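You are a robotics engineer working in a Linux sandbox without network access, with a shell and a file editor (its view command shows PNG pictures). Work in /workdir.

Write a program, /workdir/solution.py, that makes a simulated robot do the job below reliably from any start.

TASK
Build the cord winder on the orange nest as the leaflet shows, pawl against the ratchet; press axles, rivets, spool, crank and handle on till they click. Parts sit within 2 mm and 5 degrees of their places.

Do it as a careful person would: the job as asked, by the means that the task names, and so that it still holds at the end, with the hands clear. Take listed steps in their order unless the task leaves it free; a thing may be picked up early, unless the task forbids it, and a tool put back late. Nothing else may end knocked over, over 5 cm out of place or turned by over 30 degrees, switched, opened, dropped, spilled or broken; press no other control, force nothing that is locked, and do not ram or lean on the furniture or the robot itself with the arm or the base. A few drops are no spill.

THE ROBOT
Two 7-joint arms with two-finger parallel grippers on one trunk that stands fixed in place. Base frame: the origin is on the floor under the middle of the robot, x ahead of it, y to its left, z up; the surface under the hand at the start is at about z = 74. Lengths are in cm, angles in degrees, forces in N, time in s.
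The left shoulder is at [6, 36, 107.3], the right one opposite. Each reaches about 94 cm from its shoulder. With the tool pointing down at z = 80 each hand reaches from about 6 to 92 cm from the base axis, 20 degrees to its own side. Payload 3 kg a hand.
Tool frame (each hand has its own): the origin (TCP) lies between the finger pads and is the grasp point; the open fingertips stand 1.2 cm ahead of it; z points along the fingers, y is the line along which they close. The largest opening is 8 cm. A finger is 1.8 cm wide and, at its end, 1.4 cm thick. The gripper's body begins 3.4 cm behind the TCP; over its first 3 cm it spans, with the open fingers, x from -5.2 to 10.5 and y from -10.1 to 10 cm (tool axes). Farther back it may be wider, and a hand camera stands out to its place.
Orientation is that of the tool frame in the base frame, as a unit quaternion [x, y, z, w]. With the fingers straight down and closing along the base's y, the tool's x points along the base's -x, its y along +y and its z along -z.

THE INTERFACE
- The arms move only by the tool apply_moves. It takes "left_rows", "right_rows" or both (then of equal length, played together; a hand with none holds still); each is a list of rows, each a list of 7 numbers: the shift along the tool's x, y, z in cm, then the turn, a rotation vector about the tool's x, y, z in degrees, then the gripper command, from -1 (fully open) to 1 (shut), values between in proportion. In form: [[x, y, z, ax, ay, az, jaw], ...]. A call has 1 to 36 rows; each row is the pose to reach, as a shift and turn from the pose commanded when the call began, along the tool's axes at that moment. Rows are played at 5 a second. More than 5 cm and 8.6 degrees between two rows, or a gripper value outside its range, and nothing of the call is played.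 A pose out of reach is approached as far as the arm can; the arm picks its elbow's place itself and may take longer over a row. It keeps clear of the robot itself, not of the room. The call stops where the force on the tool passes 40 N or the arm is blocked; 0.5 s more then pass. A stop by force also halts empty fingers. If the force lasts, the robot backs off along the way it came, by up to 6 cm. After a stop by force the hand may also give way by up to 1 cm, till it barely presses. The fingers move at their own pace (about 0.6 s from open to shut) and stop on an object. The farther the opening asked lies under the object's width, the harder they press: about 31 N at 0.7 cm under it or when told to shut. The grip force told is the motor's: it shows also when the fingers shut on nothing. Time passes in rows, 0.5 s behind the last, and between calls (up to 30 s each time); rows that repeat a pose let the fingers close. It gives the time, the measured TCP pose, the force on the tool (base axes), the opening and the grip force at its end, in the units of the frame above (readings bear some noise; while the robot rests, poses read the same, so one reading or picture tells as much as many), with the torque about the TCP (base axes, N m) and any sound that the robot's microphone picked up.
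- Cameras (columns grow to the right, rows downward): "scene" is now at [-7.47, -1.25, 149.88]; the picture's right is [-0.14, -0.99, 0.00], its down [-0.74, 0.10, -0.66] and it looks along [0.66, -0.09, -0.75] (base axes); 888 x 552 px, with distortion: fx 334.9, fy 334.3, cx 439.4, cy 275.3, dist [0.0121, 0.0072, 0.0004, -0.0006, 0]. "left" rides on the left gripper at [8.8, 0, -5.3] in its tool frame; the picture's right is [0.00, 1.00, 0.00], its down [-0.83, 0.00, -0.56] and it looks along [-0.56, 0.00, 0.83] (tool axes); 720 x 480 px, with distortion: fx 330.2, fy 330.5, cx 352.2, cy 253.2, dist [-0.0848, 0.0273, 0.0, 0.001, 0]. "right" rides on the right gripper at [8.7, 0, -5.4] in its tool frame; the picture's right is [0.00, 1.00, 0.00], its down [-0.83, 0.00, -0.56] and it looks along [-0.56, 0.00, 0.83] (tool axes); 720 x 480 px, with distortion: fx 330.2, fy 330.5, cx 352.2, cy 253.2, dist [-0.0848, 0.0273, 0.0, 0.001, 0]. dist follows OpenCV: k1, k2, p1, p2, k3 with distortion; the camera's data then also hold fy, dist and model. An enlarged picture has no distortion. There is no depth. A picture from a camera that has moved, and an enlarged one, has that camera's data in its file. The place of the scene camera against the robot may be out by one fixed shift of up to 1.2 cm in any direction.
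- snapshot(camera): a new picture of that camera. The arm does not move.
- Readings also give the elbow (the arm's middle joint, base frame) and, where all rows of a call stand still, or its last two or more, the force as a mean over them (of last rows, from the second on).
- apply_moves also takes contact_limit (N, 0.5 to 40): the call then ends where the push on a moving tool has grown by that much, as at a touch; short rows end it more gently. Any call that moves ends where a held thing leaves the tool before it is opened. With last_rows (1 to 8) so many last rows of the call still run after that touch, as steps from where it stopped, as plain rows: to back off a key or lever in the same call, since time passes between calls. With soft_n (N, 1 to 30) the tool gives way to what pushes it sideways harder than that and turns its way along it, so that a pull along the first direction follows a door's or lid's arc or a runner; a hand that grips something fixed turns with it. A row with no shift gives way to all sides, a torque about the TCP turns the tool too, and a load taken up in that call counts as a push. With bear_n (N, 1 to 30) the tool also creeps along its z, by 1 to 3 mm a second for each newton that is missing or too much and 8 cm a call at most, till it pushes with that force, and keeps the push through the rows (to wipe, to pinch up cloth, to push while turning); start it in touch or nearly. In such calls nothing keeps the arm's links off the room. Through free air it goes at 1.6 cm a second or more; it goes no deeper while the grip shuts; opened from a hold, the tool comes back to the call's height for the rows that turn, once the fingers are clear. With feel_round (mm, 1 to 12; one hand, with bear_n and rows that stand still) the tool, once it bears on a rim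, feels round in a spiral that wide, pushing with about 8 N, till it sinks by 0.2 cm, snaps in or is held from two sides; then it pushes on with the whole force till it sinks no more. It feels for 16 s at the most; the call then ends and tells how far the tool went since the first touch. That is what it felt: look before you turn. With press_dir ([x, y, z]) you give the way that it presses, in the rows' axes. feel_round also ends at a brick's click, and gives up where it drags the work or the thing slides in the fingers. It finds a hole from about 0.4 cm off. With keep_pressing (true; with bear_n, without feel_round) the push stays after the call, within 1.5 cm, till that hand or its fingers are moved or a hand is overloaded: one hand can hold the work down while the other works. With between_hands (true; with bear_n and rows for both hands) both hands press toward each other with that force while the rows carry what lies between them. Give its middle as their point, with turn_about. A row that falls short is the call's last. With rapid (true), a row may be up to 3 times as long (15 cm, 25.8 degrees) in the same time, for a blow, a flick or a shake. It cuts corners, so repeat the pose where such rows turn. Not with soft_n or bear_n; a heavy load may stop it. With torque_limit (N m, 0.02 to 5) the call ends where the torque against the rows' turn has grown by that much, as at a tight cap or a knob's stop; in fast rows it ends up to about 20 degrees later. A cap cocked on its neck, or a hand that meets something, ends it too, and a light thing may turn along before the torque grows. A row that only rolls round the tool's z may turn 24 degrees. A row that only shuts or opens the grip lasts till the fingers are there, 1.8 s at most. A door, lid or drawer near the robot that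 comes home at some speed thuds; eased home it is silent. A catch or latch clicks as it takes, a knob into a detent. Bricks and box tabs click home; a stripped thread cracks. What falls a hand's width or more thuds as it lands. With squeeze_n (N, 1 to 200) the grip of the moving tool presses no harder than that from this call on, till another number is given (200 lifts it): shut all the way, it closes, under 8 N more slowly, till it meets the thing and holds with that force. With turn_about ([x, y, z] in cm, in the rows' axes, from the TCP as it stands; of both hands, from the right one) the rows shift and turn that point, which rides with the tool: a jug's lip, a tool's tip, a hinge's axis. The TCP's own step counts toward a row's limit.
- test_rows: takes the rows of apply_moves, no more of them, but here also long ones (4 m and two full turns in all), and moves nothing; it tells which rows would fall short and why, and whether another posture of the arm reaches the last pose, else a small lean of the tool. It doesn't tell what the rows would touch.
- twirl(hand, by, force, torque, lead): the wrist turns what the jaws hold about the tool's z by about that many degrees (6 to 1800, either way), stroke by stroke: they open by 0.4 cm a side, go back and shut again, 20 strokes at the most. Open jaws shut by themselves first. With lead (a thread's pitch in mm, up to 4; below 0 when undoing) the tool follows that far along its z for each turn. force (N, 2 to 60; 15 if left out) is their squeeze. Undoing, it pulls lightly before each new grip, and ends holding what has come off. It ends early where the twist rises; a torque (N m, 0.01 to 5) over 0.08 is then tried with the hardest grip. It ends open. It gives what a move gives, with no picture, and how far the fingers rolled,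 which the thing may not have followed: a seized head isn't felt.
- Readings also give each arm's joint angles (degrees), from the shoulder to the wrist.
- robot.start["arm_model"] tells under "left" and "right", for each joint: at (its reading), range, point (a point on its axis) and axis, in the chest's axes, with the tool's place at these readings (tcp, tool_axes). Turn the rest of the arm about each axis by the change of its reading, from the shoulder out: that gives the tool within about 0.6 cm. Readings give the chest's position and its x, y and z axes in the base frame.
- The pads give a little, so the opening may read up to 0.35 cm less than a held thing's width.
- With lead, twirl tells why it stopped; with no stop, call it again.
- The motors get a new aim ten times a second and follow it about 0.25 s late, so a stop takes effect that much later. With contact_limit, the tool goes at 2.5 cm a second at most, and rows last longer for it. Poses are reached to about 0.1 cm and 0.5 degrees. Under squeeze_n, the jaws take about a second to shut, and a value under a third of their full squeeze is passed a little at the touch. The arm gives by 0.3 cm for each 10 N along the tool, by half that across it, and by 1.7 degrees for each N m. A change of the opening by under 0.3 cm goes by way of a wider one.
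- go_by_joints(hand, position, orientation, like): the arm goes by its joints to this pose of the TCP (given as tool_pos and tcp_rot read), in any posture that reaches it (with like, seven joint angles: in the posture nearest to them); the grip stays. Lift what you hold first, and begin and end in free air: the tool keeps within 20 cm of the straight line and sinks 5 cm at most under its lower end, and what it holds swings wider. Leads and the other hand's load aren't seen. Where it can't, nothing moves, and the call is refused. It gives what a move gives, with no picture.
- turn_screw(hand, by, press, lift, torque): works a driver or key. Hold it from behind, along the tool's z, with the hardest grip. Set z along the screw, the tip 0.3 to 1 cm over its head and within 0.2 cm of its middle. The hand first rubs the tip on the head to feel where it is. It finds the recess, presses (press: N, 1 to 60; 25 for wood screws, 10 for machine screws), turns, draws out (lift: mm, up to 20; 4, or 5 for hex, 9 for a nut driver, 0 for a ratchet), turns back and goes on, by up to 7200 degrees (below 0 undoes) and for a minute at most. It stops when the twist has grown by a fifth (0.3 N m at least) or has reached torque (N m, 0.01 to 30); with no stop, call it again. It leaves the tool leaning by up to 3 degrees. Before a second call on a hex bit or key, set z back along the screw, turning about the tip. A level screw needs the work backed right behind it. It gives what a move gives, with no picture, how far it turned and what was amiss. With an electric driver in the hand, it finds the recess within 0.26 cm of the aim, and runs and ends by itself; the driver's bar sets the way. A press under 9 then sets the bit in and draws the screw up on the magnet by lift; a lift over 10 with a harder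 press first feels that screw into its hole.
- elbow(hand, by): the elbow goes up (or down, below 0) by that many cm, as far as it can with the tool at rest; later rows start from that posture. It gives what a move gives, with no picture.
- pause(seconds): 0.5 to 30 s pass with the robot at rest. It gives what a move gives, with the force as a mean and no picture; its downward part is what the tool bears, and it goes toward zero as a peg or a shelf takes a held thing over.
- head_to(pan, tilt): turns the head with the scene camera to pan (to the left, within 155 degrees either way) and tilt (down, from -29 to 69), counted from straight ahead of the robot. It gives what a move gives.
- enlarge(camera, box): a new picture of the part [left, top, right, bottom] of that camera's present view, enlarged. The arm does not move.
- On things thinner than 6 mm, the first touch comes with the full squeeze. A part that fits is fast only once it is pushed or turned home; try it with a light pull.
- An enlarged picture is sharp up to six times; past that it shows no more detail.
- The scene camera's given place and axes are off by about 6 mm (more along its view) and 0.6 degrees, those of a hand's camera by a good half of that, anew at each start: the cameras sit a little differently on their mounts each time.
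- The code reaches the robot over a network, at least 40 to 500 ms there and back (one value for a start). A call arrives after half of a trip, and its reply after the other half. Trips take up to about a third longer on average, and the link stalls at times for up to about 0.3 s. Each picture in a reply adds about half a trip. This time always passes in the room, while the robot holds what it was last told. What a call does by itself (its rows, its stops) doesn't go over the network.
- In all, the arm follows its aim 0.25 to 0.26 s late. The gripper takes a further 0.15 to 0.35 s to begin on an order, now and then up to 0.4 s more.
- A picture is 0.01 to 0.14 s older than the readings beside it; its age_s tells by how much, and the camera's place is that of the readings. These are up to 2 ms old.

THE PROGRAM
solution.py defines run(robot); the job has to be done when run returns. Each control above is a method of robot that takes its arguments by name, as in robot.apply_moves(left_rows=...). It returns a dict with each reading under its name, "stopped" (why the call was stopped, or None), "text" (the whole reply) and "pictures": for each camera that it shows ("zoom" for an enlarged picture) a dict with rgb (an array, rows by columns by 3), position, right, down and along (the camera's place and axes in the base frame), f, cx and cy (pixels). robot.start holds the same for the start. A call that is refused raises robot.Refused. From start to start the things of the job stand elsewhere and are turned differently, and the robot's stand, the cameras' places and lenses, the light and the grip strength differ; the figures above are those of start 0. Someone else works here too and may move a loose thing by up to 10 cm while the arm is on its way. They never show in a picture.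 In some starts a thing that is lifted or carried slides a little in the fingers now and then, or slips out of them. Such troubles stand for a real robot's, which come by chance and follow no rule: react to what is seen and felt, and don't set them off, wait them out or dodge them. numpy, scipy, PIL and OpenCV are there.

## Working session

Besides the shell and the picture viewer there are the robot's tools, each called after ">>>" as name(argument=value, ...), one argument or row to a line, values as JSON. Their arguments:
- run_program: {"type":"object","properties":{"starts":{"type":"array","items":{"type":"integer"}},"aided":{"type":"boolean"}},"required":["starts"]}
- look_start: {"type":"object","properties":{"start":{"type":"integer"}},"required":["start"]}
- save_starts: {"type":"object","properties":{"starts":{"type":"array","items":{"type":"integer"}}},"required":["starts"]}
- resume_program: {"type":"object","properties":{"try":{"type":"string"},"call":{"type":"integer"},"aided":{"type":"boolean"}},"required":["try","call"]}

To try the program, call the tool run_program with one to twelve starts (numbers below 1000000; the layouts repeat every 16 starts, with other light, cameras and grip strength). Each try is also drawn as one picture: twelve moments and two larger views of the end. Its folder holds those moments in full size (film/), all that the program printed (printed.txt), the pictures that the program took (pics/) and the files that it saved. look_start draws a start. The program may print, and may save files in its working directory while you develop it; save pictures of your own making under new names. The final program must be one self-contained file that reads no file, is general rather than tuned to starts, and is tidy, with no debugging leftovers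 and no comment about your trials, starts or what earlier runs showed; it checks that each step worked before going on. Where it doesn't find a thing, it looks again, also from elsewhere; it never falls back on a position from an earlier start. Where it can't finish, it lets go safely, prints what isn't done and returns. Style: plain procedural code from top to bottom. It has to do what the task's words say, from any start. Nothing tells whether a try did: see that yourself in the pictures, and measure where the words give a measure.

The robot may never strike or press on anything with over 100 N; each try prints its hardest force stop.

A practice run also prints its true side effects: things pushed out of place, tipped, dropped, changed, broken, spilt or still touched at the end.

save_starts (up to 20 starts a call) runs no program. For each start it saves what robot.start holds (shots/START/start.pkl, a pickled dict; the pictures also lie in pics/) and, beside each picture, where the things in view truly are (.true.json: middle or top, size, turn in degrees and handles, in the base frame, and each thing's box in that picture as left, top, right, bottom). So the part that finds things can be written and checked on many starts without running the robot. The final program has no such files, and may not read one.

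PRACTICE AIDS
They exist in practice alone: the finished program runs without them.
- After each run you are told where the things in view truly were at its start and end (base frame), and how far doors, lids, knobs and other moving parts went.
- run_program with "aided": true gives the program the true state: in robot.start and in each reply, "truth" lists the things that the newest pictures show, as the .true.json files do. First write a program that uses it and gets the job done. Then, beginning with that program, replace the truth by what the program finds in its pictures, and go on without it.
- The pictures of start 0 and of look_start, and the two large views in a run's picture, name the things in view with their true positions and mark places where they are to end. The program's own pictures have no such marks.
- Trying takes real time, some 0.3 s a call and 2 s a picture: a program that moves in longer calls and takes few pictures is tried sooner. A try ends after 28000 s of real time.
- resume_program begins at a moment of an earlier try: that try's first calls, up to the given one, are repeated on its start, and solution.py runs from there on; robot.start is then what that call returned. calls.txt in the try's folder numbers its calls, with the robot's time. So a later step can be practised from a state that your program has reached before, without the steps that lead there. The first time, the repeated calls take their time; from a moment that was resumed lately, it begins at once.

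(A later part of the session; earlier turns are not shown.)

View /workdir/pics/a.png

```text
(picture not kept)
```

```bash
cd /workdir && cat src/50_grips.py
```

```text
# ---------------------------------------------------------------- ways to hold a part

# Where the pads can bear on each part: the place of an upright line, the width there, the line's ends, the yaws.
ANY = range(0, 360, 15)
LEANS = [*range(-180, 180, 15), *(side * lean for side in (-1, 1) for lean in (22, 38, 52, 69, 111, 128))]
SECTIONS = {
    "case": [((x, 0), 5.8, 0, 0.95, (0, 180)) for x in (-3, 0, 3)] + [(at, 1.0, 1.2, 3.3, ANY) for at in POSTS],
    "cover": [((x, 0), 5.8, 0, 2.7, (0, 180)) for x in (-6, -3, 0, 3, 6)],
    "axle": [((0, 0), 0.6, 0.9, 3.25, ANY), ((0, 0), 1.1, 0.7, 0.85, ANY)],
    "rivet": [((0, 0), 1.28, 1.0, 1.75, ANY), ((0, 0), 0.44, 0.1, 1.0, ANY)],
    "blue": [((0, 0), 1.4, 0.6, 3.6, ANY), ((0, 0), 4.76, 0.15, 0.45, ANY)],
    "yellow": [((0, 0), 1.4, 1.3, 3.6, ANY), ((0, 0), 3.56, 0.15, 0.45, ANY)],
    "green": [((0, 0), 4.18, 0.75, 1.25, ANY), ((0, 0), 2.08, 0.05, 0.7, ANY)],
    "pawl": [((0, 0), 1.3, 0, 1.3, (*ANY, 23, 35.2, 203, 215.2))],
    "spacer": [((0, 0), 1.2, 0, 0.8, ANY)],
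    "crank": [((0, 0), 2.16, 0, 1.6, (*ANY, 9, -9, 171, 189)), ((0, -1.25), 4.66, 1.1, 1.6, (0, 8, -8, 180, 188, 172)),
              (CRANK_PIN, 0.56, 1.9, 2.6, ANY)],
    "spool": [((0, 0), 4.4, 0.1, 2.4, ANY)],
    "handle": [((0, 0), 1.8, 0, 2.1, ANY)],
}
DEPTHS = (0.3, 0.75, 0.95)
TURN_STEP = {"blue": PITCH["blue"], "green": PITCH["green"], "yellow": 180, "case": 360, "cover": 360, "pawl": 360, "crank": 360}
TOPPLES_AT = {"axle": 0, "rivet": 0, "spacer": 40, "crank": 30, "pawl": 38, "handle": 20, "case": 20, "cover": 20}


def spins(angles):
    return np.array([spin(angle) for angle in angles])


def inside_pad(x, z):
    """How far points lie within the outline of a pad."""
    return 0.45 - np.hypot(np.maximum(abs(x) - 0.45, 0), np.maximum(abs(z - 0.15) - 0.6, 0))


@lru_cache(2)
def grips_of(kind):
    """The ways to hold a part; "G" holds poses of the tool in the frame of the part, one for each yaw."""
    grips, depths = [], DEPTHS + (0.15, 0.45, 0.6, 0.85) * int(SIZE[kind] < 2.2)
    for at, width, low, high, yaws in SECTIONS[kind]:
        axis, round_it = np.outer(np.linspace(low, high, 20), UP), shift(*at, 0) @ spins(yaws)
        main = np.hypot(*at) < (4 if width > 5 else 1)
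        for lean in LEANS if SIZE[kind] < 5 else range(-45, 46, 15):
            for depth in (0.75,) if lean % 180 == 0 else depths:
                for height in np.arange(low - 1.3, high + 1.3, 0.1 if lean % 90 == 0 or high - low < 1.5 else 0.2):
                    G = tool_frame([0, 0, height], 0, lean) @ shift(0, 0, -depth)
                    x, _, z = apply(inverse(G), axis).T
                    length = np.clip(inside_pad(x, z) / 0.4, 0, 1).mean() * (high - low)
                    if length > min(0.17, 0.8 * (high - low)):
                        cost = 0.5 / min(length, 1.4) + 0.1 * np.hypot(*at) + 0.05 * abs(z.mean() - 0.3) + 0.2 * abs(x.mean())
                        grips.append({"G": round_it @ G, "width": width, "firm": main and length > 0.3 and depth in DEPTHS and lean % 15 == 0,
                                      "cost": min(cost, 1.8 + cost / 9) + 1.2 * (length < min(0.25, 0.8 * (high - low)))})
    for yaw, roll, depth in product((-90, 90), (84, 90, 96), (0.75, 0.85, 0.95)) if kind in SLIM else ():
        G = shift(0, 0, HEIGHT[kind] / 2) @ turn([0, roll, 0]) @ tool_frame([0, 0, depth], yaw)
        grips.append({"G": spins(ANY) @ G, "width": HEIGHT[kind] + 0.04, "cost": 2 + depth, "firm": False})
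    return grips


def fits_hand(kind, grip):
    """For each yaw of a grip, whether only the pads touch the part."""
    if "fits" not in grip:
        frames = np.linalg.inv(grip["G"][:1] if kind in ROUND else grip["G"])
        x, y, z = apply(frames, SKIN[kind][::1 + len(SKIN[kind]) // 2500]).transpose(2, 0, 1)
        beyond = abs(y) - grip["width"] / 2
        pads = (inside_pad(x, np.maximum(z, 0)) > -0.13) & (beyond > 0.04 + 0.26 * (z < -1)) & (beyond < 3)
        grip["fits"] = np.broadcast_to(~pads.any(1) & (z.min(1) > -3.1), len(grip["G"]))
    return grip["fits"]


def lean_cost(T):
    """The cost of tool poses for leaning; no hand comes in flatter than 50 degrees."""
    return np.where(T[..., 2, 2] < -0.64, (np.degrees(np.arccos(np.clip(-T[..., 2, 2], -1, 1))) / 40) ** 2, np.inf)


def arm_cost(hand, T):
    """The cost of tool poses for a long reach and for a wrist wound far round."""
    spare, roll = np.minimum(reach_left(hand, T), reach_left(hand, shift(0, 0, 5) @ T)), abs(bearings(hand, T)[1] + 45)
    possible = (spare > 0.8) & (roll < 152) & ((T[..., 1, 3] - W["nest"][1, 3]) * SIDE[hand] > -20)
    return np.where(possible, 0.8 / np.maximum(spare, 0.1) + 0.3 * (roll / 150) ** 4, np.inf)


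def room_cost(T, openings, room):
    """The cost of a stack of tool poses for leaving the gripper little room."""
    cost = np.full(len(T), np.inf)
    own = np.vstack([side for opening in openings for side in fingers(FINGER_SKIN, opening)])
    body = headroom(apply(T, BODY_SKIN), room[0.8])
    left = np.flatnonzero(body > 0.22)
    left = left[headroom(apply(T[left] @ shift(0, 0, -1.5), own), room[0.1]) > 0.1]
    points = apply(T[left], own)
    for margin, price in ((0.1, 1.5), (0.2, 0.6), (0.4, 0.15), (0.8, 0)):
        over = headroom(points, room[margin])
        cost[left] = np.where(over > 0.08, np.minimum(cost[left], price + np.maximum(0.2 - over, 0) * 3), cost[left])
    return cost + np.maximum(0.45 - body, 0) * 6


def workable(hand, T):
    """Whether an arm can take a tool pose and draw back from it."""
    return all(posture(hand, pose, 5) is not None for pose in (T, T @ shift(0, 0, -4), shift(0, 0, 6) @ T))


def cheapest(hand, poses, costs, bound=np.inf):
    """The cost and the pose of the cheapest of some tool poses that is workable."""
    for k in np.argsort(costs)[:8]:
        if costs[k] < bound and workable(hand, poses[k]):
            return costs[k], poses[k]
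    return np.inf, None


def pick_costs(part, grip, room):
    """For each hand the cost of taking a part up at each yaw of a grip, and the openings on the way in."""
    T = part["pose"] @ grip["G"]
    arms = {hand: arm_cost(hand, T) + lean_cost(T) for hand in SIDE}
    cost, openings = np.full(len(T), np.inf), np.full(len(T), min(grip["width"] + 1.4, 8))
    left = np.flatnonzero((np.minimum(*arms.values()) < np.inf) & (abs(T[:, 2, 1]) < 0.6))
    if len(left):
        cost[left] = room_cost(T[left], (grip["width"], openings[0]), room)
        left = left[cost[left] > 0.4]
        narrow = room_cost(T[left], (grip["width"], grip["width"] + 0.6), room) + 0.4
        openings[left[narrow < cost[left]]] = grip["width"] + 0.6
        cost[left] = np.minimum(cost[left], narrow)
    if cost.min() < np.inf:
        cost[~fits_hand(part["kind"], grip)] = np.inf
    return {hand: grip["cost"] + cost + arms[hand] for hand in SIDE}, openings


def seat_costs(T, width, room):
    """For each hand the cost of a stack of tool poses in which a part is to be seated."""
    cost = room_cost(T, (width, width + 0.7), room) + 1.5 * lean_cost(T)
    return {hand: cost + arm_cost(hand, T) for hand in SIDE}


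def best_over_turns(kind, costs):
    """The costs for the yaws of a grip, where the part may be turned on its seat."""
    if kind == "yellow":
        return np.minimum(costs, np.roll(costs, len(costs) // 2))
    return np.full(len(costs), costs.min()) if kind in ROUND else costs


def promising(part, room, further):
    """The grips of a part that leave room for the gripper's corners, with the least that each can cost, the cheapest first."""
    grips = grips_of(part["kind"])
    index = np.repeat(np.arange(len(grips)), [len(grip["G"]) for grip in grips])
    T = part["pose"] @ np.vstack([grip["G"] for grip in grips])
    halves = np.array([grip["width"] / 2 for grip in grips])[index]
    left = np.flatnonzero((T[:, 2, 2] < -0.64) & (abs(T[:, 2, 1]) < 0.6))
    tips = [(x, side * y, z, side) for x, z in PAD[:10] for y in (0, 1.7) for side in (-1, 1)]
    for *point, side in tips + [(*corner, 0) for corner in np.vstack(BODY[:4])]:
        points = T[left, :3] @ np.r_[point, 1] + T[left, :3, 1] * (side * halves[left, None])
        left = left[points[:, 2] > room[0.1 if side else 0.8][cells(points)] + 0.08]
    leans = np.full(len(grips), np.inf)
    np.minimum.at(leans, index[left], lean_cost(T[left]) + np.minimum(*(arm_cost(hand, T[left]) for hand in SIDE)))
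    ranked = [(grip["cost"] + lean + further(grip), grip) for grip, lean in zip(grips, leans) if lean < np.inf]
    return sorted([entry for entry in ranked if entry[0] < np.inf], key=lambda entry: entry[0])


def plan_direct(part, seat, room):
    """The best way to take a part straight to its seat, or None."""
    best = {"cost": 4.5}
    for least, grip in promising(part, room, lambda grip: 1.5 * lean_cost(grip["G"][0]) if grip["firm"] else np.inf):
        if least >= best["cost"]:
            break
        picks, openings = pick_costs(part, grip, room)
        if min(costs.min() for costs in picks.values()) < best["cost"]:
            for hand, costs in seat_costs(seat @ grip["G"], grip["width"], room).items():
                costs = picks[hand] + best_over_turns(part["kind"], costs)
                k = costs.argmin()
                if costs[k] < best["cost"] and workable(hand, part["pose"] @ grip["G"][k]):
                    best = dict(grip, cost=costs[k], hand=hand, G=grip["G"][k], opening=openings[k])
    return best if "hand" in best else None


def free_spot(size, room):
    """The middle of a bare stretch of table that both hands reach."""
    bare = np.uint8(room[0.1][::3, ::3] < W["table"] + 0.05)
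    space = cv2.distanceTransform(bare, cv2.DIST_L2, 3) * 0.3
    x, y = 20 + 0.3 * np.arange(bare.shape[0])[:, None], 0.3 * np.arange(bare.shape[1]) - 75
    nest = W["nest"][:3, 3]
    away = np.hypot(x - nest[0] + 14, y - nest[1] / 2)
    worth = np.minimum(space - size, 4) - 0.06 * away - np.maximum(away - 14, 0) - 9 * (x - size < nest[0] - 30)
    row, column = np.unravel_index(worth.argmax(), worth.shape)
    return np.array([x[row, 0], y[column], W["table"]])


def from_above(kind, G):
    """A grip on the spacer, whose ends are alike, taken as coming from above."""
    return shift(0, 0, HEIGHT[kind]) @ turn([180, 0, 0]) @ G if kind == "spacer" and G[2, 2] > 0 else G


def release_pose(kind, G, width):
    """The cost and the tool pose over the table's origin for letting a part go so that it ends upright, if it can."""
    G = from_above(kind, G)
    tilts = np.arange(0, angle_between(G[:3, 2], -UP) + 4, 3.3)
    poses = np.tile(np.eye(4), (len(tilts), 1, 1))
    axis = unit(np.cross(G[:3, 2], -UP) + 1e-9 * G[:3, 1])
    poses[:, :3, :3] = Rotation.from_rotvec(np.outer(tilts, axis), degrees=True).as_matrix()
    lowest, tips, body = (apply(poses, points)[..., 2].min(1) for points in (
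        np.vstack(SHAPE[kind]), apply(G, np.vstack(fingers(np.vstack(FINGER), width + 1))), apply(G, np.vstack(BODY))))
    fall = np.maximum(lowest - np.minimum(tips - 0.12, body - 0.5), 0)
    upright = (tilts <= TOPPLES_AT.get(kind, 10)) & (fall < (0.01 if kind in ("axle", "rivet") else 0.4))
    costs = lean_cost(poses @ G) + np.minimum(tilts, 45) / 40 + 4 * fall + 12 * ~upright
    k = costs.argmin()
    return costs[k], shift(-apply(poses[k], MIDDLE[kind]) * [1, 1, 0] + (fall - lowest)[k] * UP) @ poses[k] @ G


def release_costs(part, G, width, room, spot):
    """The tool poses for letting a part go at a spot, and their costs for each hand; a part left lying is turned anew each time."""
    kind = part["kind"]
    cost, T = release_pose(kind, G, width)
    T = shift(spot) @ spins(ANY) @ T
    fits = headroom(apply(T @ inverse(G), SKIN[kind][::9]), room[0.4]) > -0.05
    if cost > 12:
        beyond = apply(T @ inverse(G), np.outer(np.arange(3, 12), UP))
        cost = cost + 2 * (room[1.5][cells(beyond)] > spot[2] + 0.3).mean(1) + 0.2 * np.cos(np.radians(ANY) + 2.4 * part["lifts"])
    elif kind not in ROUND:
        cost = cost + (np.array([wrap(heading(pose) - heading(W["nest"])) for pose in T @ inverse(G)]) / 110) ** 2
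    cost = np.where(fits, cost + room_cost(T, (width + 1,), room), np.inf)
    return T, {hand: cost + arm_cost(hand, T) for hand in SIDE}


def plan_shifting(part, room, bound):
    """The best way to take a part up and to set it down in a free place, or None."""
    kind, best = part["kind"], {"cost": bound}
    spot = free_spot(SIZE[kind], room)
    for least, grip in promising(part, room, lambda grip: 0):
        if least >= best["cost"]:
            break
        if "release" not in grip:
            grip["release"] = min(release_pose(kind, G, grip["width"])[0] for G in grip["G"][::24 if kind in ROUND else 6])
        if least + grip["release"] < best["cost"]:
            picks, openings = pick_costs(part, grip, room)
            for hand, costs in picks.items():
                k = costs.argmin()
                if costs[k] + grip["release"] < best["cost"]:
                    poses, releases = release_costs(part, grip["G"][k], grip["width"], room, spot)
                    cost = costs[k] + cheapest(hand, poses, releases[hand], best["cost"] - costs[k])[0]
                    if cost < best["cost"] and workable(hand, part["pose"] @ grip["G"][k]):
                        best = dict(grip, cost=cost, hand=hand, G=grip["G"][k], opening=openings[k])
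    return best if "hand" in best else None


# ---------------------------------------------------------------- from one hand to the other

@cache
def side_view_of_gripper():
    """A map of the distance from the gripper in the tool's x-z plane, in cells of 0.5 mm, and its outline."""
    solid = np.zeros((1200, 1200), np.uint8)
    for piece, margin in zip(FINGER + BODY, [0, 0, 0.1] + [0.2] * len(BODY)):
        grown = piece + margin * np.sign(piece - piece.mean(0))
        cv2.fillConvexPoly(solid, cv2.convexHull(np.int32(np.round(grown[:, [0, 2]] * 20 + 600))), 1)
    edge = (cv2.findContours(solid, cv2.RETR_LIST, cv2.CHAIN_APPROX_NONE)[0][0][:, 0] - 600) / 20
    edge = np.vstack([edge[edge[:, 1] > -1][::3], edge[edge[:, 1] <= -1][::14]])
    return cv2.distanceTransform(1 - solid, cv2.DIST_L2, 5) / 20, np.insert(edge, 1, 0, axis=1)


def taking_grips(kind, seat, room):
    """For each hand, the grips in which it could use a part that it is given: costs, tool poses and widths."""
    rows = {hand: [] for hand in SIDE}
    for grip in grips_of(kind):
        if grip["firm"] and grip["G"][0, 2, 2] < -0.85 and grip["cost"] < 1.6 and fits_hand(kind, grip).any():
            standing = release_pose(kind, grip["G"][0], grip["width"])[0] + 2.5
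            for hand, costs in seat_costs(seat @ grip["G"], grip["width"], room).items():
                costs = grip["cost"] + np.minimum(best_over_turns(kind, costs), standing)
                rows[hand] += [(cost, G, grip["width"]) for cost, G, fits in zip(costs, grip["G"], fits_hand(kind, grip)) if fits]
    return {hand: [np.array(column) for column in zip(*rows[hand])] for hand in SIDE}


def second_grip(G, takers, side_view):
    """The cost, tool pose and width of the best grip that leaves room for a gripper at G, with parallel fingers."""
    (costs, poses, widths), (distance, edge) = takers, side_view
    left = np.flatnonzero(abs(poses[:, :3, 1] @ G[:3, 1]) > 0.988)
    gaps = np.full(len(left), np.inf)
    for own, other in ((0, 0), (0, 3), (3, 0)):
        points = apply(shift(0, 0, own) @ inverse(G) @ poses[left] @ shift(0, 0, -other), edge)
        index = np.clip(np.int32(points * 20 + 600.5), 0, 1199)
        gaps = np.minimum(gaps, distance[index[..., 2], index[..., 0]].min(1))
    costs = np.where(gaps > 0.2, costs[left] + 0.3 / np.clip(gaps, 0.1, 0.8), np.inf)
    return (costs.min(), poses[left[costs.argmin()]], widths[left[costs.argmin()]]) if len(left) else (np.inf, G, 0)


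def plan_handover(part, seat, room):
    """The best way to take a part up so that the other hand can take it over, or None."""
    takers, side_view, best = taking_grips(part["kind"], seat, room), side_view_of_gripper(), {"cost": 10}
    floor = min(takers[hand][0].min() for hand in SIDE) + 0.37
    for least, grip in promising(part, room, lambda grip: floor):
        if least >= best["cost"]:
            break
        picks, openings = pick_costs(part, grip, room)
        for hand, costs in picks.items():
            k = costs.argmin()
            if costs[k] + floor < best["cost"]:
                cost = costs[k] + second_grip(grip["G"][k], takers[OTHER[hand]], side_view)[0]
                if cost < best["cost"] and workable(hand, part["pose"] @ grip["G"][k]):
                    best = dict(grip, cost=cost, hand=hand, G=grip["G"][k], opening=openings[k])
    return best if "hand" in best else None


def meeting_pose(hand, own, other, spot):
    """The pose of a part in which two hands can hold it in the given grips, each from its own side."""
    apart, best = swing(other[:3, 2] - own[:3, 2], [0, SIDE[hand], 0]), (np.inf, None)
    for angle in range(0, 360, 15):
        pose = turn([0, angle, 0]) @ apart
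        tools = np.array([pose @ own, pose @ other])
        if tools[:, 2, 2].max() < 0.2 and tools[:, 0, 2].min() > -0.2:
            lowest = apply(tools, gripper_skin(4))[..., 2].min()
            pose = shift(max(spot[0], 48), np.clip(spot[1], -8, 8), spot[2] + max(8 - lowest, 12)) @ pose
            joints = [posture(name, pose @ G @ shift(0, 0, -back), 14) for name, G in ((hand, own), (OTHER[hand], other))
                      for back in (0, 7)]
            if all(entry is not None for entry in joints):
                strain = sum(((entry[4] / 90) ** 2 + ((entry[6] + 45) / 120) ** 2) for entry in joints)
                best = min(best, (strain + pose[2, 3] / 5, pose), key=lambda entry: entry[0])
    if best[1] is None:
        raise Trouble("the hands cannot meet")
    return best[1]
```

```bash
cd /workdir && cat dev.py && cat src/33_room.py && cat src/37_inspect.py
```

```text
import pickle,glob,os,json,time
import core
from core import *
np.set_printoptions(suppress=True,linewidth=170,precision=3)
def rundir(n,s=None):
    return sorted(glob.glob(f'/workdir/runs/{int(n):03d}_start'+('*' if s is None else str(s))))[0]
def load(n,s=None,name='W'):
    d=rundir(n,s)
    V,cam=pickle.load(open(d+'/views.pkl','rb'))
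    W.clear()
    if os.path.exists(f'{d}/{name}.pkl'): W.update(pickle.load(open(f'{d}/{name}.pkl','rb')))
    W['camera']=cam
    fs=sorted(glob.glob(d+'/pics/*zoom.png'),key=lambda f:int(os.path.basename(f).split('_')[0]))[-len(V):]
    for v,f in zip(V,fs):
        v['file']=f; correct(v)
        if 'hands' not in v and 'opening' in v:
            if 'tool' not in v: v['tool']=v['given']@inverse(LENS); v['tool'][:3,3]=v['tcp']
            v['hands']=[(v['tool'],v['opening'])]
    for c in cam.values(): c.setdefault('white',np.ones(3))
    W.setdefault('parts',[])
    return Lazy(V)
class Lazy(list):
    def __getitem__(s,i):
        r=list.__getitem__(s,i)
        for v in (r if isinstance(r,list) else [r]):
            if 'rgb' not in v: v['rgb']=cv2.imread(v['file'])[...,::-1].copy()
        return r
def truth(s):
    th={}
    for c in ['scene','left','right']:
        for t in json.load(open(f'/workdir/shots/{s%16}/pics/000_{c}.true.json'))['things']: th[(t['name'],tuple(t['centre']))]=t
    return list(th.values())
def show(ims,nc=3,w=480,name='a'):
    ims=[cv2.resize(np.ascontiguousarray(i),(w,int(i.shape[0]*w/i.shape[1])),interpolation=cv2.INTER_AREA if i.shape[1]>w else cv2.INTER_CUBIC) for i in ims]
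    ims=[np.dstack([i]*3) if i.ndim==2 else i for i in ims]
    h=max(i.shape[0] for i in ims); ims=[np.pad(i,((0,h-i.shape[0]),(0,0),(0,0))) for i in ims]
    while len(ims)%nc: ims.append(ims[0]*0)
    cv2.imwrite(f'/workdir/pics/{name}.png',np.vstack([np.hstack(ims[i:i+nc]) for i in range(0,len(ims),nc)])[...,::-1])
def survey_data(s):
    s%=16
    V=load(11 if s in (0,1,2,3,5,6,7) else 12,s)
    return V[W['n0']:]
def gridview(v,fr,half,cell=0.008,gain=1.0,gamma=0.7,step=0.5):
    rgb,seen,pts=top_view(v,fr,half,cell)
    im=(255*np.clip(rgb/255.*gain,0,1)**gamma).astype(np.uint8)[::-1].copy()
    H,Wd=im.shape[:2]; ov=im.copy()
    for x in np.arange(-20,20,step):
        c=int(round((x+half[0])/cell)); r=H-1-int(round((x+half[1])/cell))
        cv2.line(ov,(c,0),(c,H),(0,255,255),1); cv2.line(ov,(0,r),(Wd,r),(0,255,255),1)
    im=cv2.addWeighted(im,0.65,ov,0.35,0)
    for x in np.arange(-20,20,step):
        c=int(round((x+half[0])/cell)); r=H-1-int(round((x+half[1])/cell))
        if abs(x/step/2-round(x/step/2))<0.01:
            cv2.putText(im,'%g'%x,(c+2,H-5),0,0.5,(255,255,0),1); cv2.putText(im,'%g'%x,(2,r-2),0,0.5,(255,255,0),1)
    return im
def facing(v,p):
    d=unit(np.r_[(p-v['T'][:3,3])[:2],0]); fr=shift(p); fr[:3,:3]=np.c_[np.cross(d,UP),UP,-d]; return fr
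def overlay(v,kind,pose,pieces=None,size=240):
    k=size/v['rgb'].shape[1]
    im=cv2.resize(np.ascontiguousarray((255*(v['rgb']/255.)**0.75).astype(np.uint8)),None,fx=k,fy=k,interpolation=cv2.INTER_CUBIC)
    lk=cv2.resize(np.dstack([np.uint8(127+127*v['like'])]*3),None,fx=k,fy=k,interpolation=cv2.INTER_NEAREST)
    if pose is not None:
        _,px,_,_=outline(v,pieces or SHAPE[kind],pose,400)
        for p in (px+0.5)*k-0.5:
            for a in (im,lk): cv2.circle(a,(int(p[0]*16),int(p[1]*16)),8,(255,0,255),-1,shift=4)
    return im,lk
def survey_state(s):
    V=survey_data(s); W.update(pickle.load(open(f'pics/W{s}.pkl','rb')))
    return V
def state(n,name):
    """Loads a recorded measurement: returns part, views, pose."""
    d=rundir(n); f=sorted(glob.glob(f'{d}/{name}*.pkl'))[0]
    V=load(n); w,i,a,b,pose=pickle.load(open(f,'rb')); W.clear(); W.update(w); map_ground()
    return W['parts'][i],V[a:b],pose
def ckpt(run,name):
    W.clear(); W.update(pickle.load(open(f'/workdir/runs/{run}/{name}.pkl','rb'))); map_ground()
def rstate(run,name):
    n,s=run.split('_start'); f=sorted(glob.glob(f'/workdir/runs/{run}/{name}*.pkl'))[0]
    V=load(n,s); w,i,a,b,pose=pickle.load(open(f,'rb')); W.clear(); W.update(w); map_ground()
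    return W['parts'][i],V[a:b],pose


# ---------------------------------------------------------------- room to move in

def cells(points):
    """Where points lie in the maps of the bench, which have cells of 1 mm."""
    index = np.clip(((points[..., :2] - [19.95, -75.05]) * 10).astype(np.int32), 0, [999, 1499])
    return index[..., 0], index[..., 1]


def map_ground():
    """The heights of the table and of all that is fixed, with both leaflets; the bench ends on the right and behind."""
    nest, ground = W["nest"], np.full((1000, 1500), W["table"], np.float32)
    for piece in [NEST, *TRAYS, *OTHER_KIT, *PINS]:
        corners = apply(nest, piece)
        cv2.fillConvexPoly(ground, cv2.convexHull(np.stack(cells(corners)[::-1], -1)), corners[:, 2].max())
    x, y = 20 + np.arange(1000)[:, None] / 10, np.arange(1500) / 10 - 75
    for board in (W["board"], nest @ OTHER_LEAFLET):
        along, normal, _, foot = board[:3].T
        slope = foot[2] - ((x - foot[0] + 0.5) * normal[0] + (y - foot[1]) * normal[1]) / normal[2]
        within = abs((x - foot[0]) * along[0] + (y - foot[1]) * along[1]) < 21.6
        ground = np.maximum(ground, np.minimum(slope, W["table"] + 32) * within)
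    W["ground"] = np.float32(np.where((y < nest[1, 3] - 57) | (x > nest[0, 3] + 42), 200, ground))


def relief(but=None, margins=(0.1, 0.2, 0.4, 0.8, 1.5), but_kind=None):
    """The heights of everything on the bench, widened by each of the margins."""
    heights = W["ground"].copy()
    for part in W["parts"]:
        if part is not but and part["kind"] != but_kind and part["pose"] is not None and "hand" not in part:
            points = apply(part["pose"], SKIN[part["kind"]])
            np.maximum.at(heights, cells(points), points[:, 2])
    return {margin: cv2.dilate(heights, cv2.getStructuringElement(cv2.MORPH_ELLIPSE, (int(20 * margin) + 1,) * 2))
            for margin in margins}


def headroom(points, heights):
    return (points[..., 2] - heights[cells(points)]).min(-1)


def bulk(hand):
    """Points on a gripper and on what it holds, in the frame of the tool."""
    part = held(hand)
    load = [apply(inverse(part["grip"]), SKIN[part["kind"]][::7])] if part else []
    return np.vstack([gripper_skin(width_of(hand))] + load)


def gap_between(points, others):
    return min(cKDTree(others).query(points, distance_upper_bound=6)[0].min(), 6)


def way_is_free(hand, A, B, room):
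    """Whether the way by the joints from A to B passes over everything and clear of the other hand."""
    start, end = posture(hand, A, 3), posture(hand, B, 3)
    if start is None or end is None:
        return False
    stations = [start] + route(hand, start, end)
    way = np.vstack([np.linspace(a, b, 3 + int(np.abs(b - a).max() / 6)) for a, b in zip(stations, stations[1:])])
    own, other = bulk(hand)[::2], apply(tool(OTHER[hand]), bulk(OTHER[hand])[::2])
    points = np.vstack([apply(arm_frames(hand, joints)[0], own) for joints in way])
    return headroom(points, room[1.5]) > (2 if held(hand) else 1.2) and gap_between(points, other) > 1.5


def go(hand, T, room=None):
    """Takes a tool to a pose in free air, over whatever is in the way."""
    room, here = room or relief(), W["aim"][hand]
    for rise in (0, 2, 4, 6, 9, 12, 16, 22, 30):
        height = min(here[2, 3], T[2, 3]) + rise
        A, B = (shift(0, 0, max(height - end[2, 3], 0)) @ end for end in (here, T))
        if way_is_free(hand, A, B, room):
            if A[2, 3] > here[2, 3] + 0.05:
                move(hand, A)
            travel(hand, B)
            if B[2, 3] > T[2, 3] + 0.05:
                travel(hand, T)
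            return
    raise Trouble("the hand finds no free way")


def hover(hand, T, room):
    """Takes a tool to the lowest pose over a given one at which it is still clear of everything."""
    T = T.copy()
    while headroom(apply(T, bulk(hand)), room[1.5]) < 2.3 and T[2, 3] < W["table"] + 40:
        T[2, 3] += 0.3
    park(OTHER[hand], go)
    go(hand, T, room)
    return T


def set_jaws(hand, opening, **options):
    """Opens or shuts a gripper where it is."""
    if opening != W["opening"][hand]:
        play(hand, [W["aim"][hand]] * 2, [opening] * 2, **options)


# ---------------------------------------------------------------- close looks

def sight_lines(point, radius, eye):
    """Points on the lines from round a point toward a camera."""
    across = unit(np.cross(eye - point, UP + 0.01)) * radius
    return np.array([point + across * side + unit(eye - point) * length
                     for side in (-1, 0, 1) for length in np.arange(radius + 0.3, 9, 0.3)])


def plan_views(hand, point, size, room, floor=7):
    """Three tool poses from which a hand's camera sees a point well, from different sides."""
    offers = []
    for yaw in range(-165, 180, 15):
        for pitch, over, price in ((0, 6, 0), (14, -6, 0.025), (-12, 8, 0.125)):
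            for distance in (16 + size, 19 + size, 23 + size):
                T = viewpoint(point, distance, yaw, pitch, over)
                points = apply(T, gripper_skin(8))
                if points[:, 2].min() > W["table"] + floor and headroom(points, room[1.5]) > 2:
                    eye = (T @ LENS)[:3, 3]
                    lines = sight_lines(point, 0.5 * min(size, 2), eye)
                    blocked = (room[0.1][cells(lines)] > lines[:, 2]).reshape(3, -1).any(1).mean()
                    if reach_left(hand, T) > 1.5:
                        offers.append((T, eye - point, 0.8 * blocked + price + distance / 40))
                    break
    chosen, sides = [], []
    while offers and len(chosen) < 3:
        worth = [min([angle_between(side, other) for other in sides] + [65]) / 65 - cost for _, side, cost in offers]
        T, side, _ = offers.pop(int(np.argmax(worth)))
        if posture(hand, T) is not None:
            chosen.append(T)
            sides.append(side)
    chosen.sort(key=lambda T: posture(hand, T)[6])
    rolls = [abs(posture(hand, T)[6] - joints_of(hand)[6]) for T in chosen]
    return chosen[::-1] if chosen and rolls[-1] < rolls[0] else chosen


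def nearer_hand(point):
    return min(SIDE, key=lambda hand: np.linalg.norm(point - W["shoulder"][hand]))


def take_views(hand, stations, point, radius):
    """Enlarged pictures of the surroundings of a point from some tool poses."""
    if len(stations) < 2:
        raise Trouble("a place cannot be seen from near")
    park(OTHER[hand], go)
    room, views = relief(), []
    for T in stations:
        go(hand, T, room)
        set_jaws(hand, 8.0)
        wait()
        views.append(shoot(hand, point, radius))
    return views


def close_views(part):
    point, size = middle_of(part), SIZE[part["kind"]]
    hand = nearer_hand(point)
    return take_views(hand, plan_views(hand, point, size, relief(part)), point, size + 1.8)


def nest_views():
    """Pictures of the nest, always from the same places, that show what has changed since the last finished step."""
    point = apply(W["nest"], [0, 0, 2.5])
    hand = nearer_hand(point)
    if "stations" not in W:
        W["stations"] = plan_views(hand, point, 6, relief(), 12)
    views = take_views(hand, W["stations"], point, 10)
    for view, before in zip(views, W.get("before", [])):
        mark_change(view, before)
    return views


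def rings_seen(views, pose, rings, upward=1):
    """How clearly the pictures show round holes, given as (middle, radius), in a face of a part."""
    angles = np.arange(24) * np.pi / 12
    circle, steps = np.c_[np.cos(angles), np.sin(angles), 0 * angles], [0]
    for view in views:
        for middle, radius in rings:
            if angle_between(pose[:3, 2] * upward, view["T"][:3, 3] - apply(pose, middle)) < 62:
                inner, outer = (sample(view["smooth"], project(view, apply(pose, middle + circle * (radius + side))))
                                for side in (-0.12, 0.12))
                steps.append(np.linalg.norm(np.median(inner / (outer + 1e-3), 0) - 1))
    return np.sum(steps) / max(len(steps) - 1, 1)


def right_way_round(kind, pose, views):
    """Tells by its holes which way round a part lies whose outline is much the same both ways."""
    if kind in ("case", "cover"):
        rings = [((*at, 0.95), 0.3) for at in BOSSES] if kind == "case" else [((*at, 2.7), r) for at, r in HOLES[:4]]
        log("ends", kind, [round(rings_seen(views, pose @ spin(angle), rings), 3) for angle in (0, 180)])  #DBG
        return max((pose, pose @ spin(180)), key=lambda way: rings_seen(views, way, rings))
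    if kind not in BORE and kind != "spacer":
        return pose
    over = pose @ shift(0, 0, HEIGHT[kind]) @ turn([180, 0, 0])
    if kind == "spacer":
        return min((pose, over), key=tilt_of)
    bores = [rings_seen(views, way, [((0, 0, 0), BORE[kind])], -1) for way in (pose, over)]
    log("bores", kind, np.round(bores, 3), round(tilt_of(pose)))  #DBG
    if max(bores) > 0.15:
        return (pose, over)[np.argmax(bores)]
    return pose if 60 < tilt_of(pose) < 120 and max(bores) == 0 else min((pose, over), key=tilt_of)


def squared(pose):
    """The pose of a round part, turned about its axis so that grips come level and in line with the plates."""
    x, y, _ = (W["nest"][:3, 0] if abs(pose[2, 2]) > 0.9995 else UP) @ pose[:3, :3]
    return pose @ spin(np.degrees(np.arctan2(y, x)))


def fit_teeth(kind, pose, views, freedom):
    """The pose of a gear, with its teeth where the pictures show them; other parts stay as they are."""
    if kind not in TOOTHED:
        return pose
    shares = np.arange(6) / 6
    scores = [agreement(kind, pose @ spin(share * PITCH[kind]), views, TOOTHED[kind]) for share in shares]
    pose = pose @ spin(np.angle(np.exp(2j * np.pi * shares) @ scores) / (2 * np.pi) * PITCH[kind])
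    return fit(kind, pose, views, FINE, freedom, True, TOOTHED[kind])


def pinion_phase(pose, views):
    """The pose of the yellow gear, turned by whole ratchet teeth so that its pinion lies as the pictures show it."""
    angles, wave = np.arange(280) * 2 * np.pi / 280, 0
    ring = apply(pose, np.c_[1.03 * np.cos(angles), 1.03 * np.sin(angles), np.full(280, 1.28)])
    for view in views:
        hidden = paint(np.zeros(view["like"].shape, np.uint8), view, [rod(0.75, 1.3, 3.7)], pose, 1)
        shade = sample(view["smooth"], project(view, ring))[:, :2].sum(1)
        shade = shade - ndimage.uniform_filter1d(shade, 20, mode="wrap")
        wave += (np.clip(shade, -2, 2) * (sample(hidden, project(view, ring)) == 0)) @ np.exp(14j * (angles - np.pi / 2))
    return pose @ spin(max(np.arange(8) * PITCH["yellow"], key=lambda angle: np.real(wave * np.exp(-14j * np.radians(angle)))))


def fine_patches(part, point, views):
    return patches(part["kind"], point, views, 0.012 + 0.003 * SIZE[part["kind"]], 0.2, part)


def measure(part, views):
    """The pose of a part that lies near its last known place, and how well the worst picture agrees with it."""
    kind = part["kind"]
    rough = patches(kind, middle_of(part), views, 0.03 + 0.004 * SIZE[kind], but=part)
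    poses = search(kind, middle_of(part), rough, 4, part["pose"])
    fine = fine_patches(part, apply(likeliest(kind, poses, rough)[1], MIDDLE[kind]), views)
    poses = [fit(kind, pose, fine, FINE, np.eye(6) if k else LEVEL, True) for k, pose in enumerate(poses)]
    pose = likeliest(kind, poses, fine)[1]
    resting = fit(kind, settled(kind, pose), fine, FINE, FLAT, True)
    rests = abs(apply(resting, SKIN[kind]) - apply(pose, SKIN[kind]))[:, 2].max() < 0.25 and implausibility(kind, resting) < 0.1
    pose = right_way_round(kind, resting if rests else pose, fine)
    if kind in ROUND:
        pose = fit_teeth(kind, squared(pose), fine, FLAT if rests else np.eye(6))
    if kind == "yellow":
        pose = pinion_phase(pose, fine)
    part["fine"] = fine  #DBG
    return pose, min([merit(kind, pose, [view]) for view in fine if abs(view["like"]).mean() > 0.2], default=0)
```

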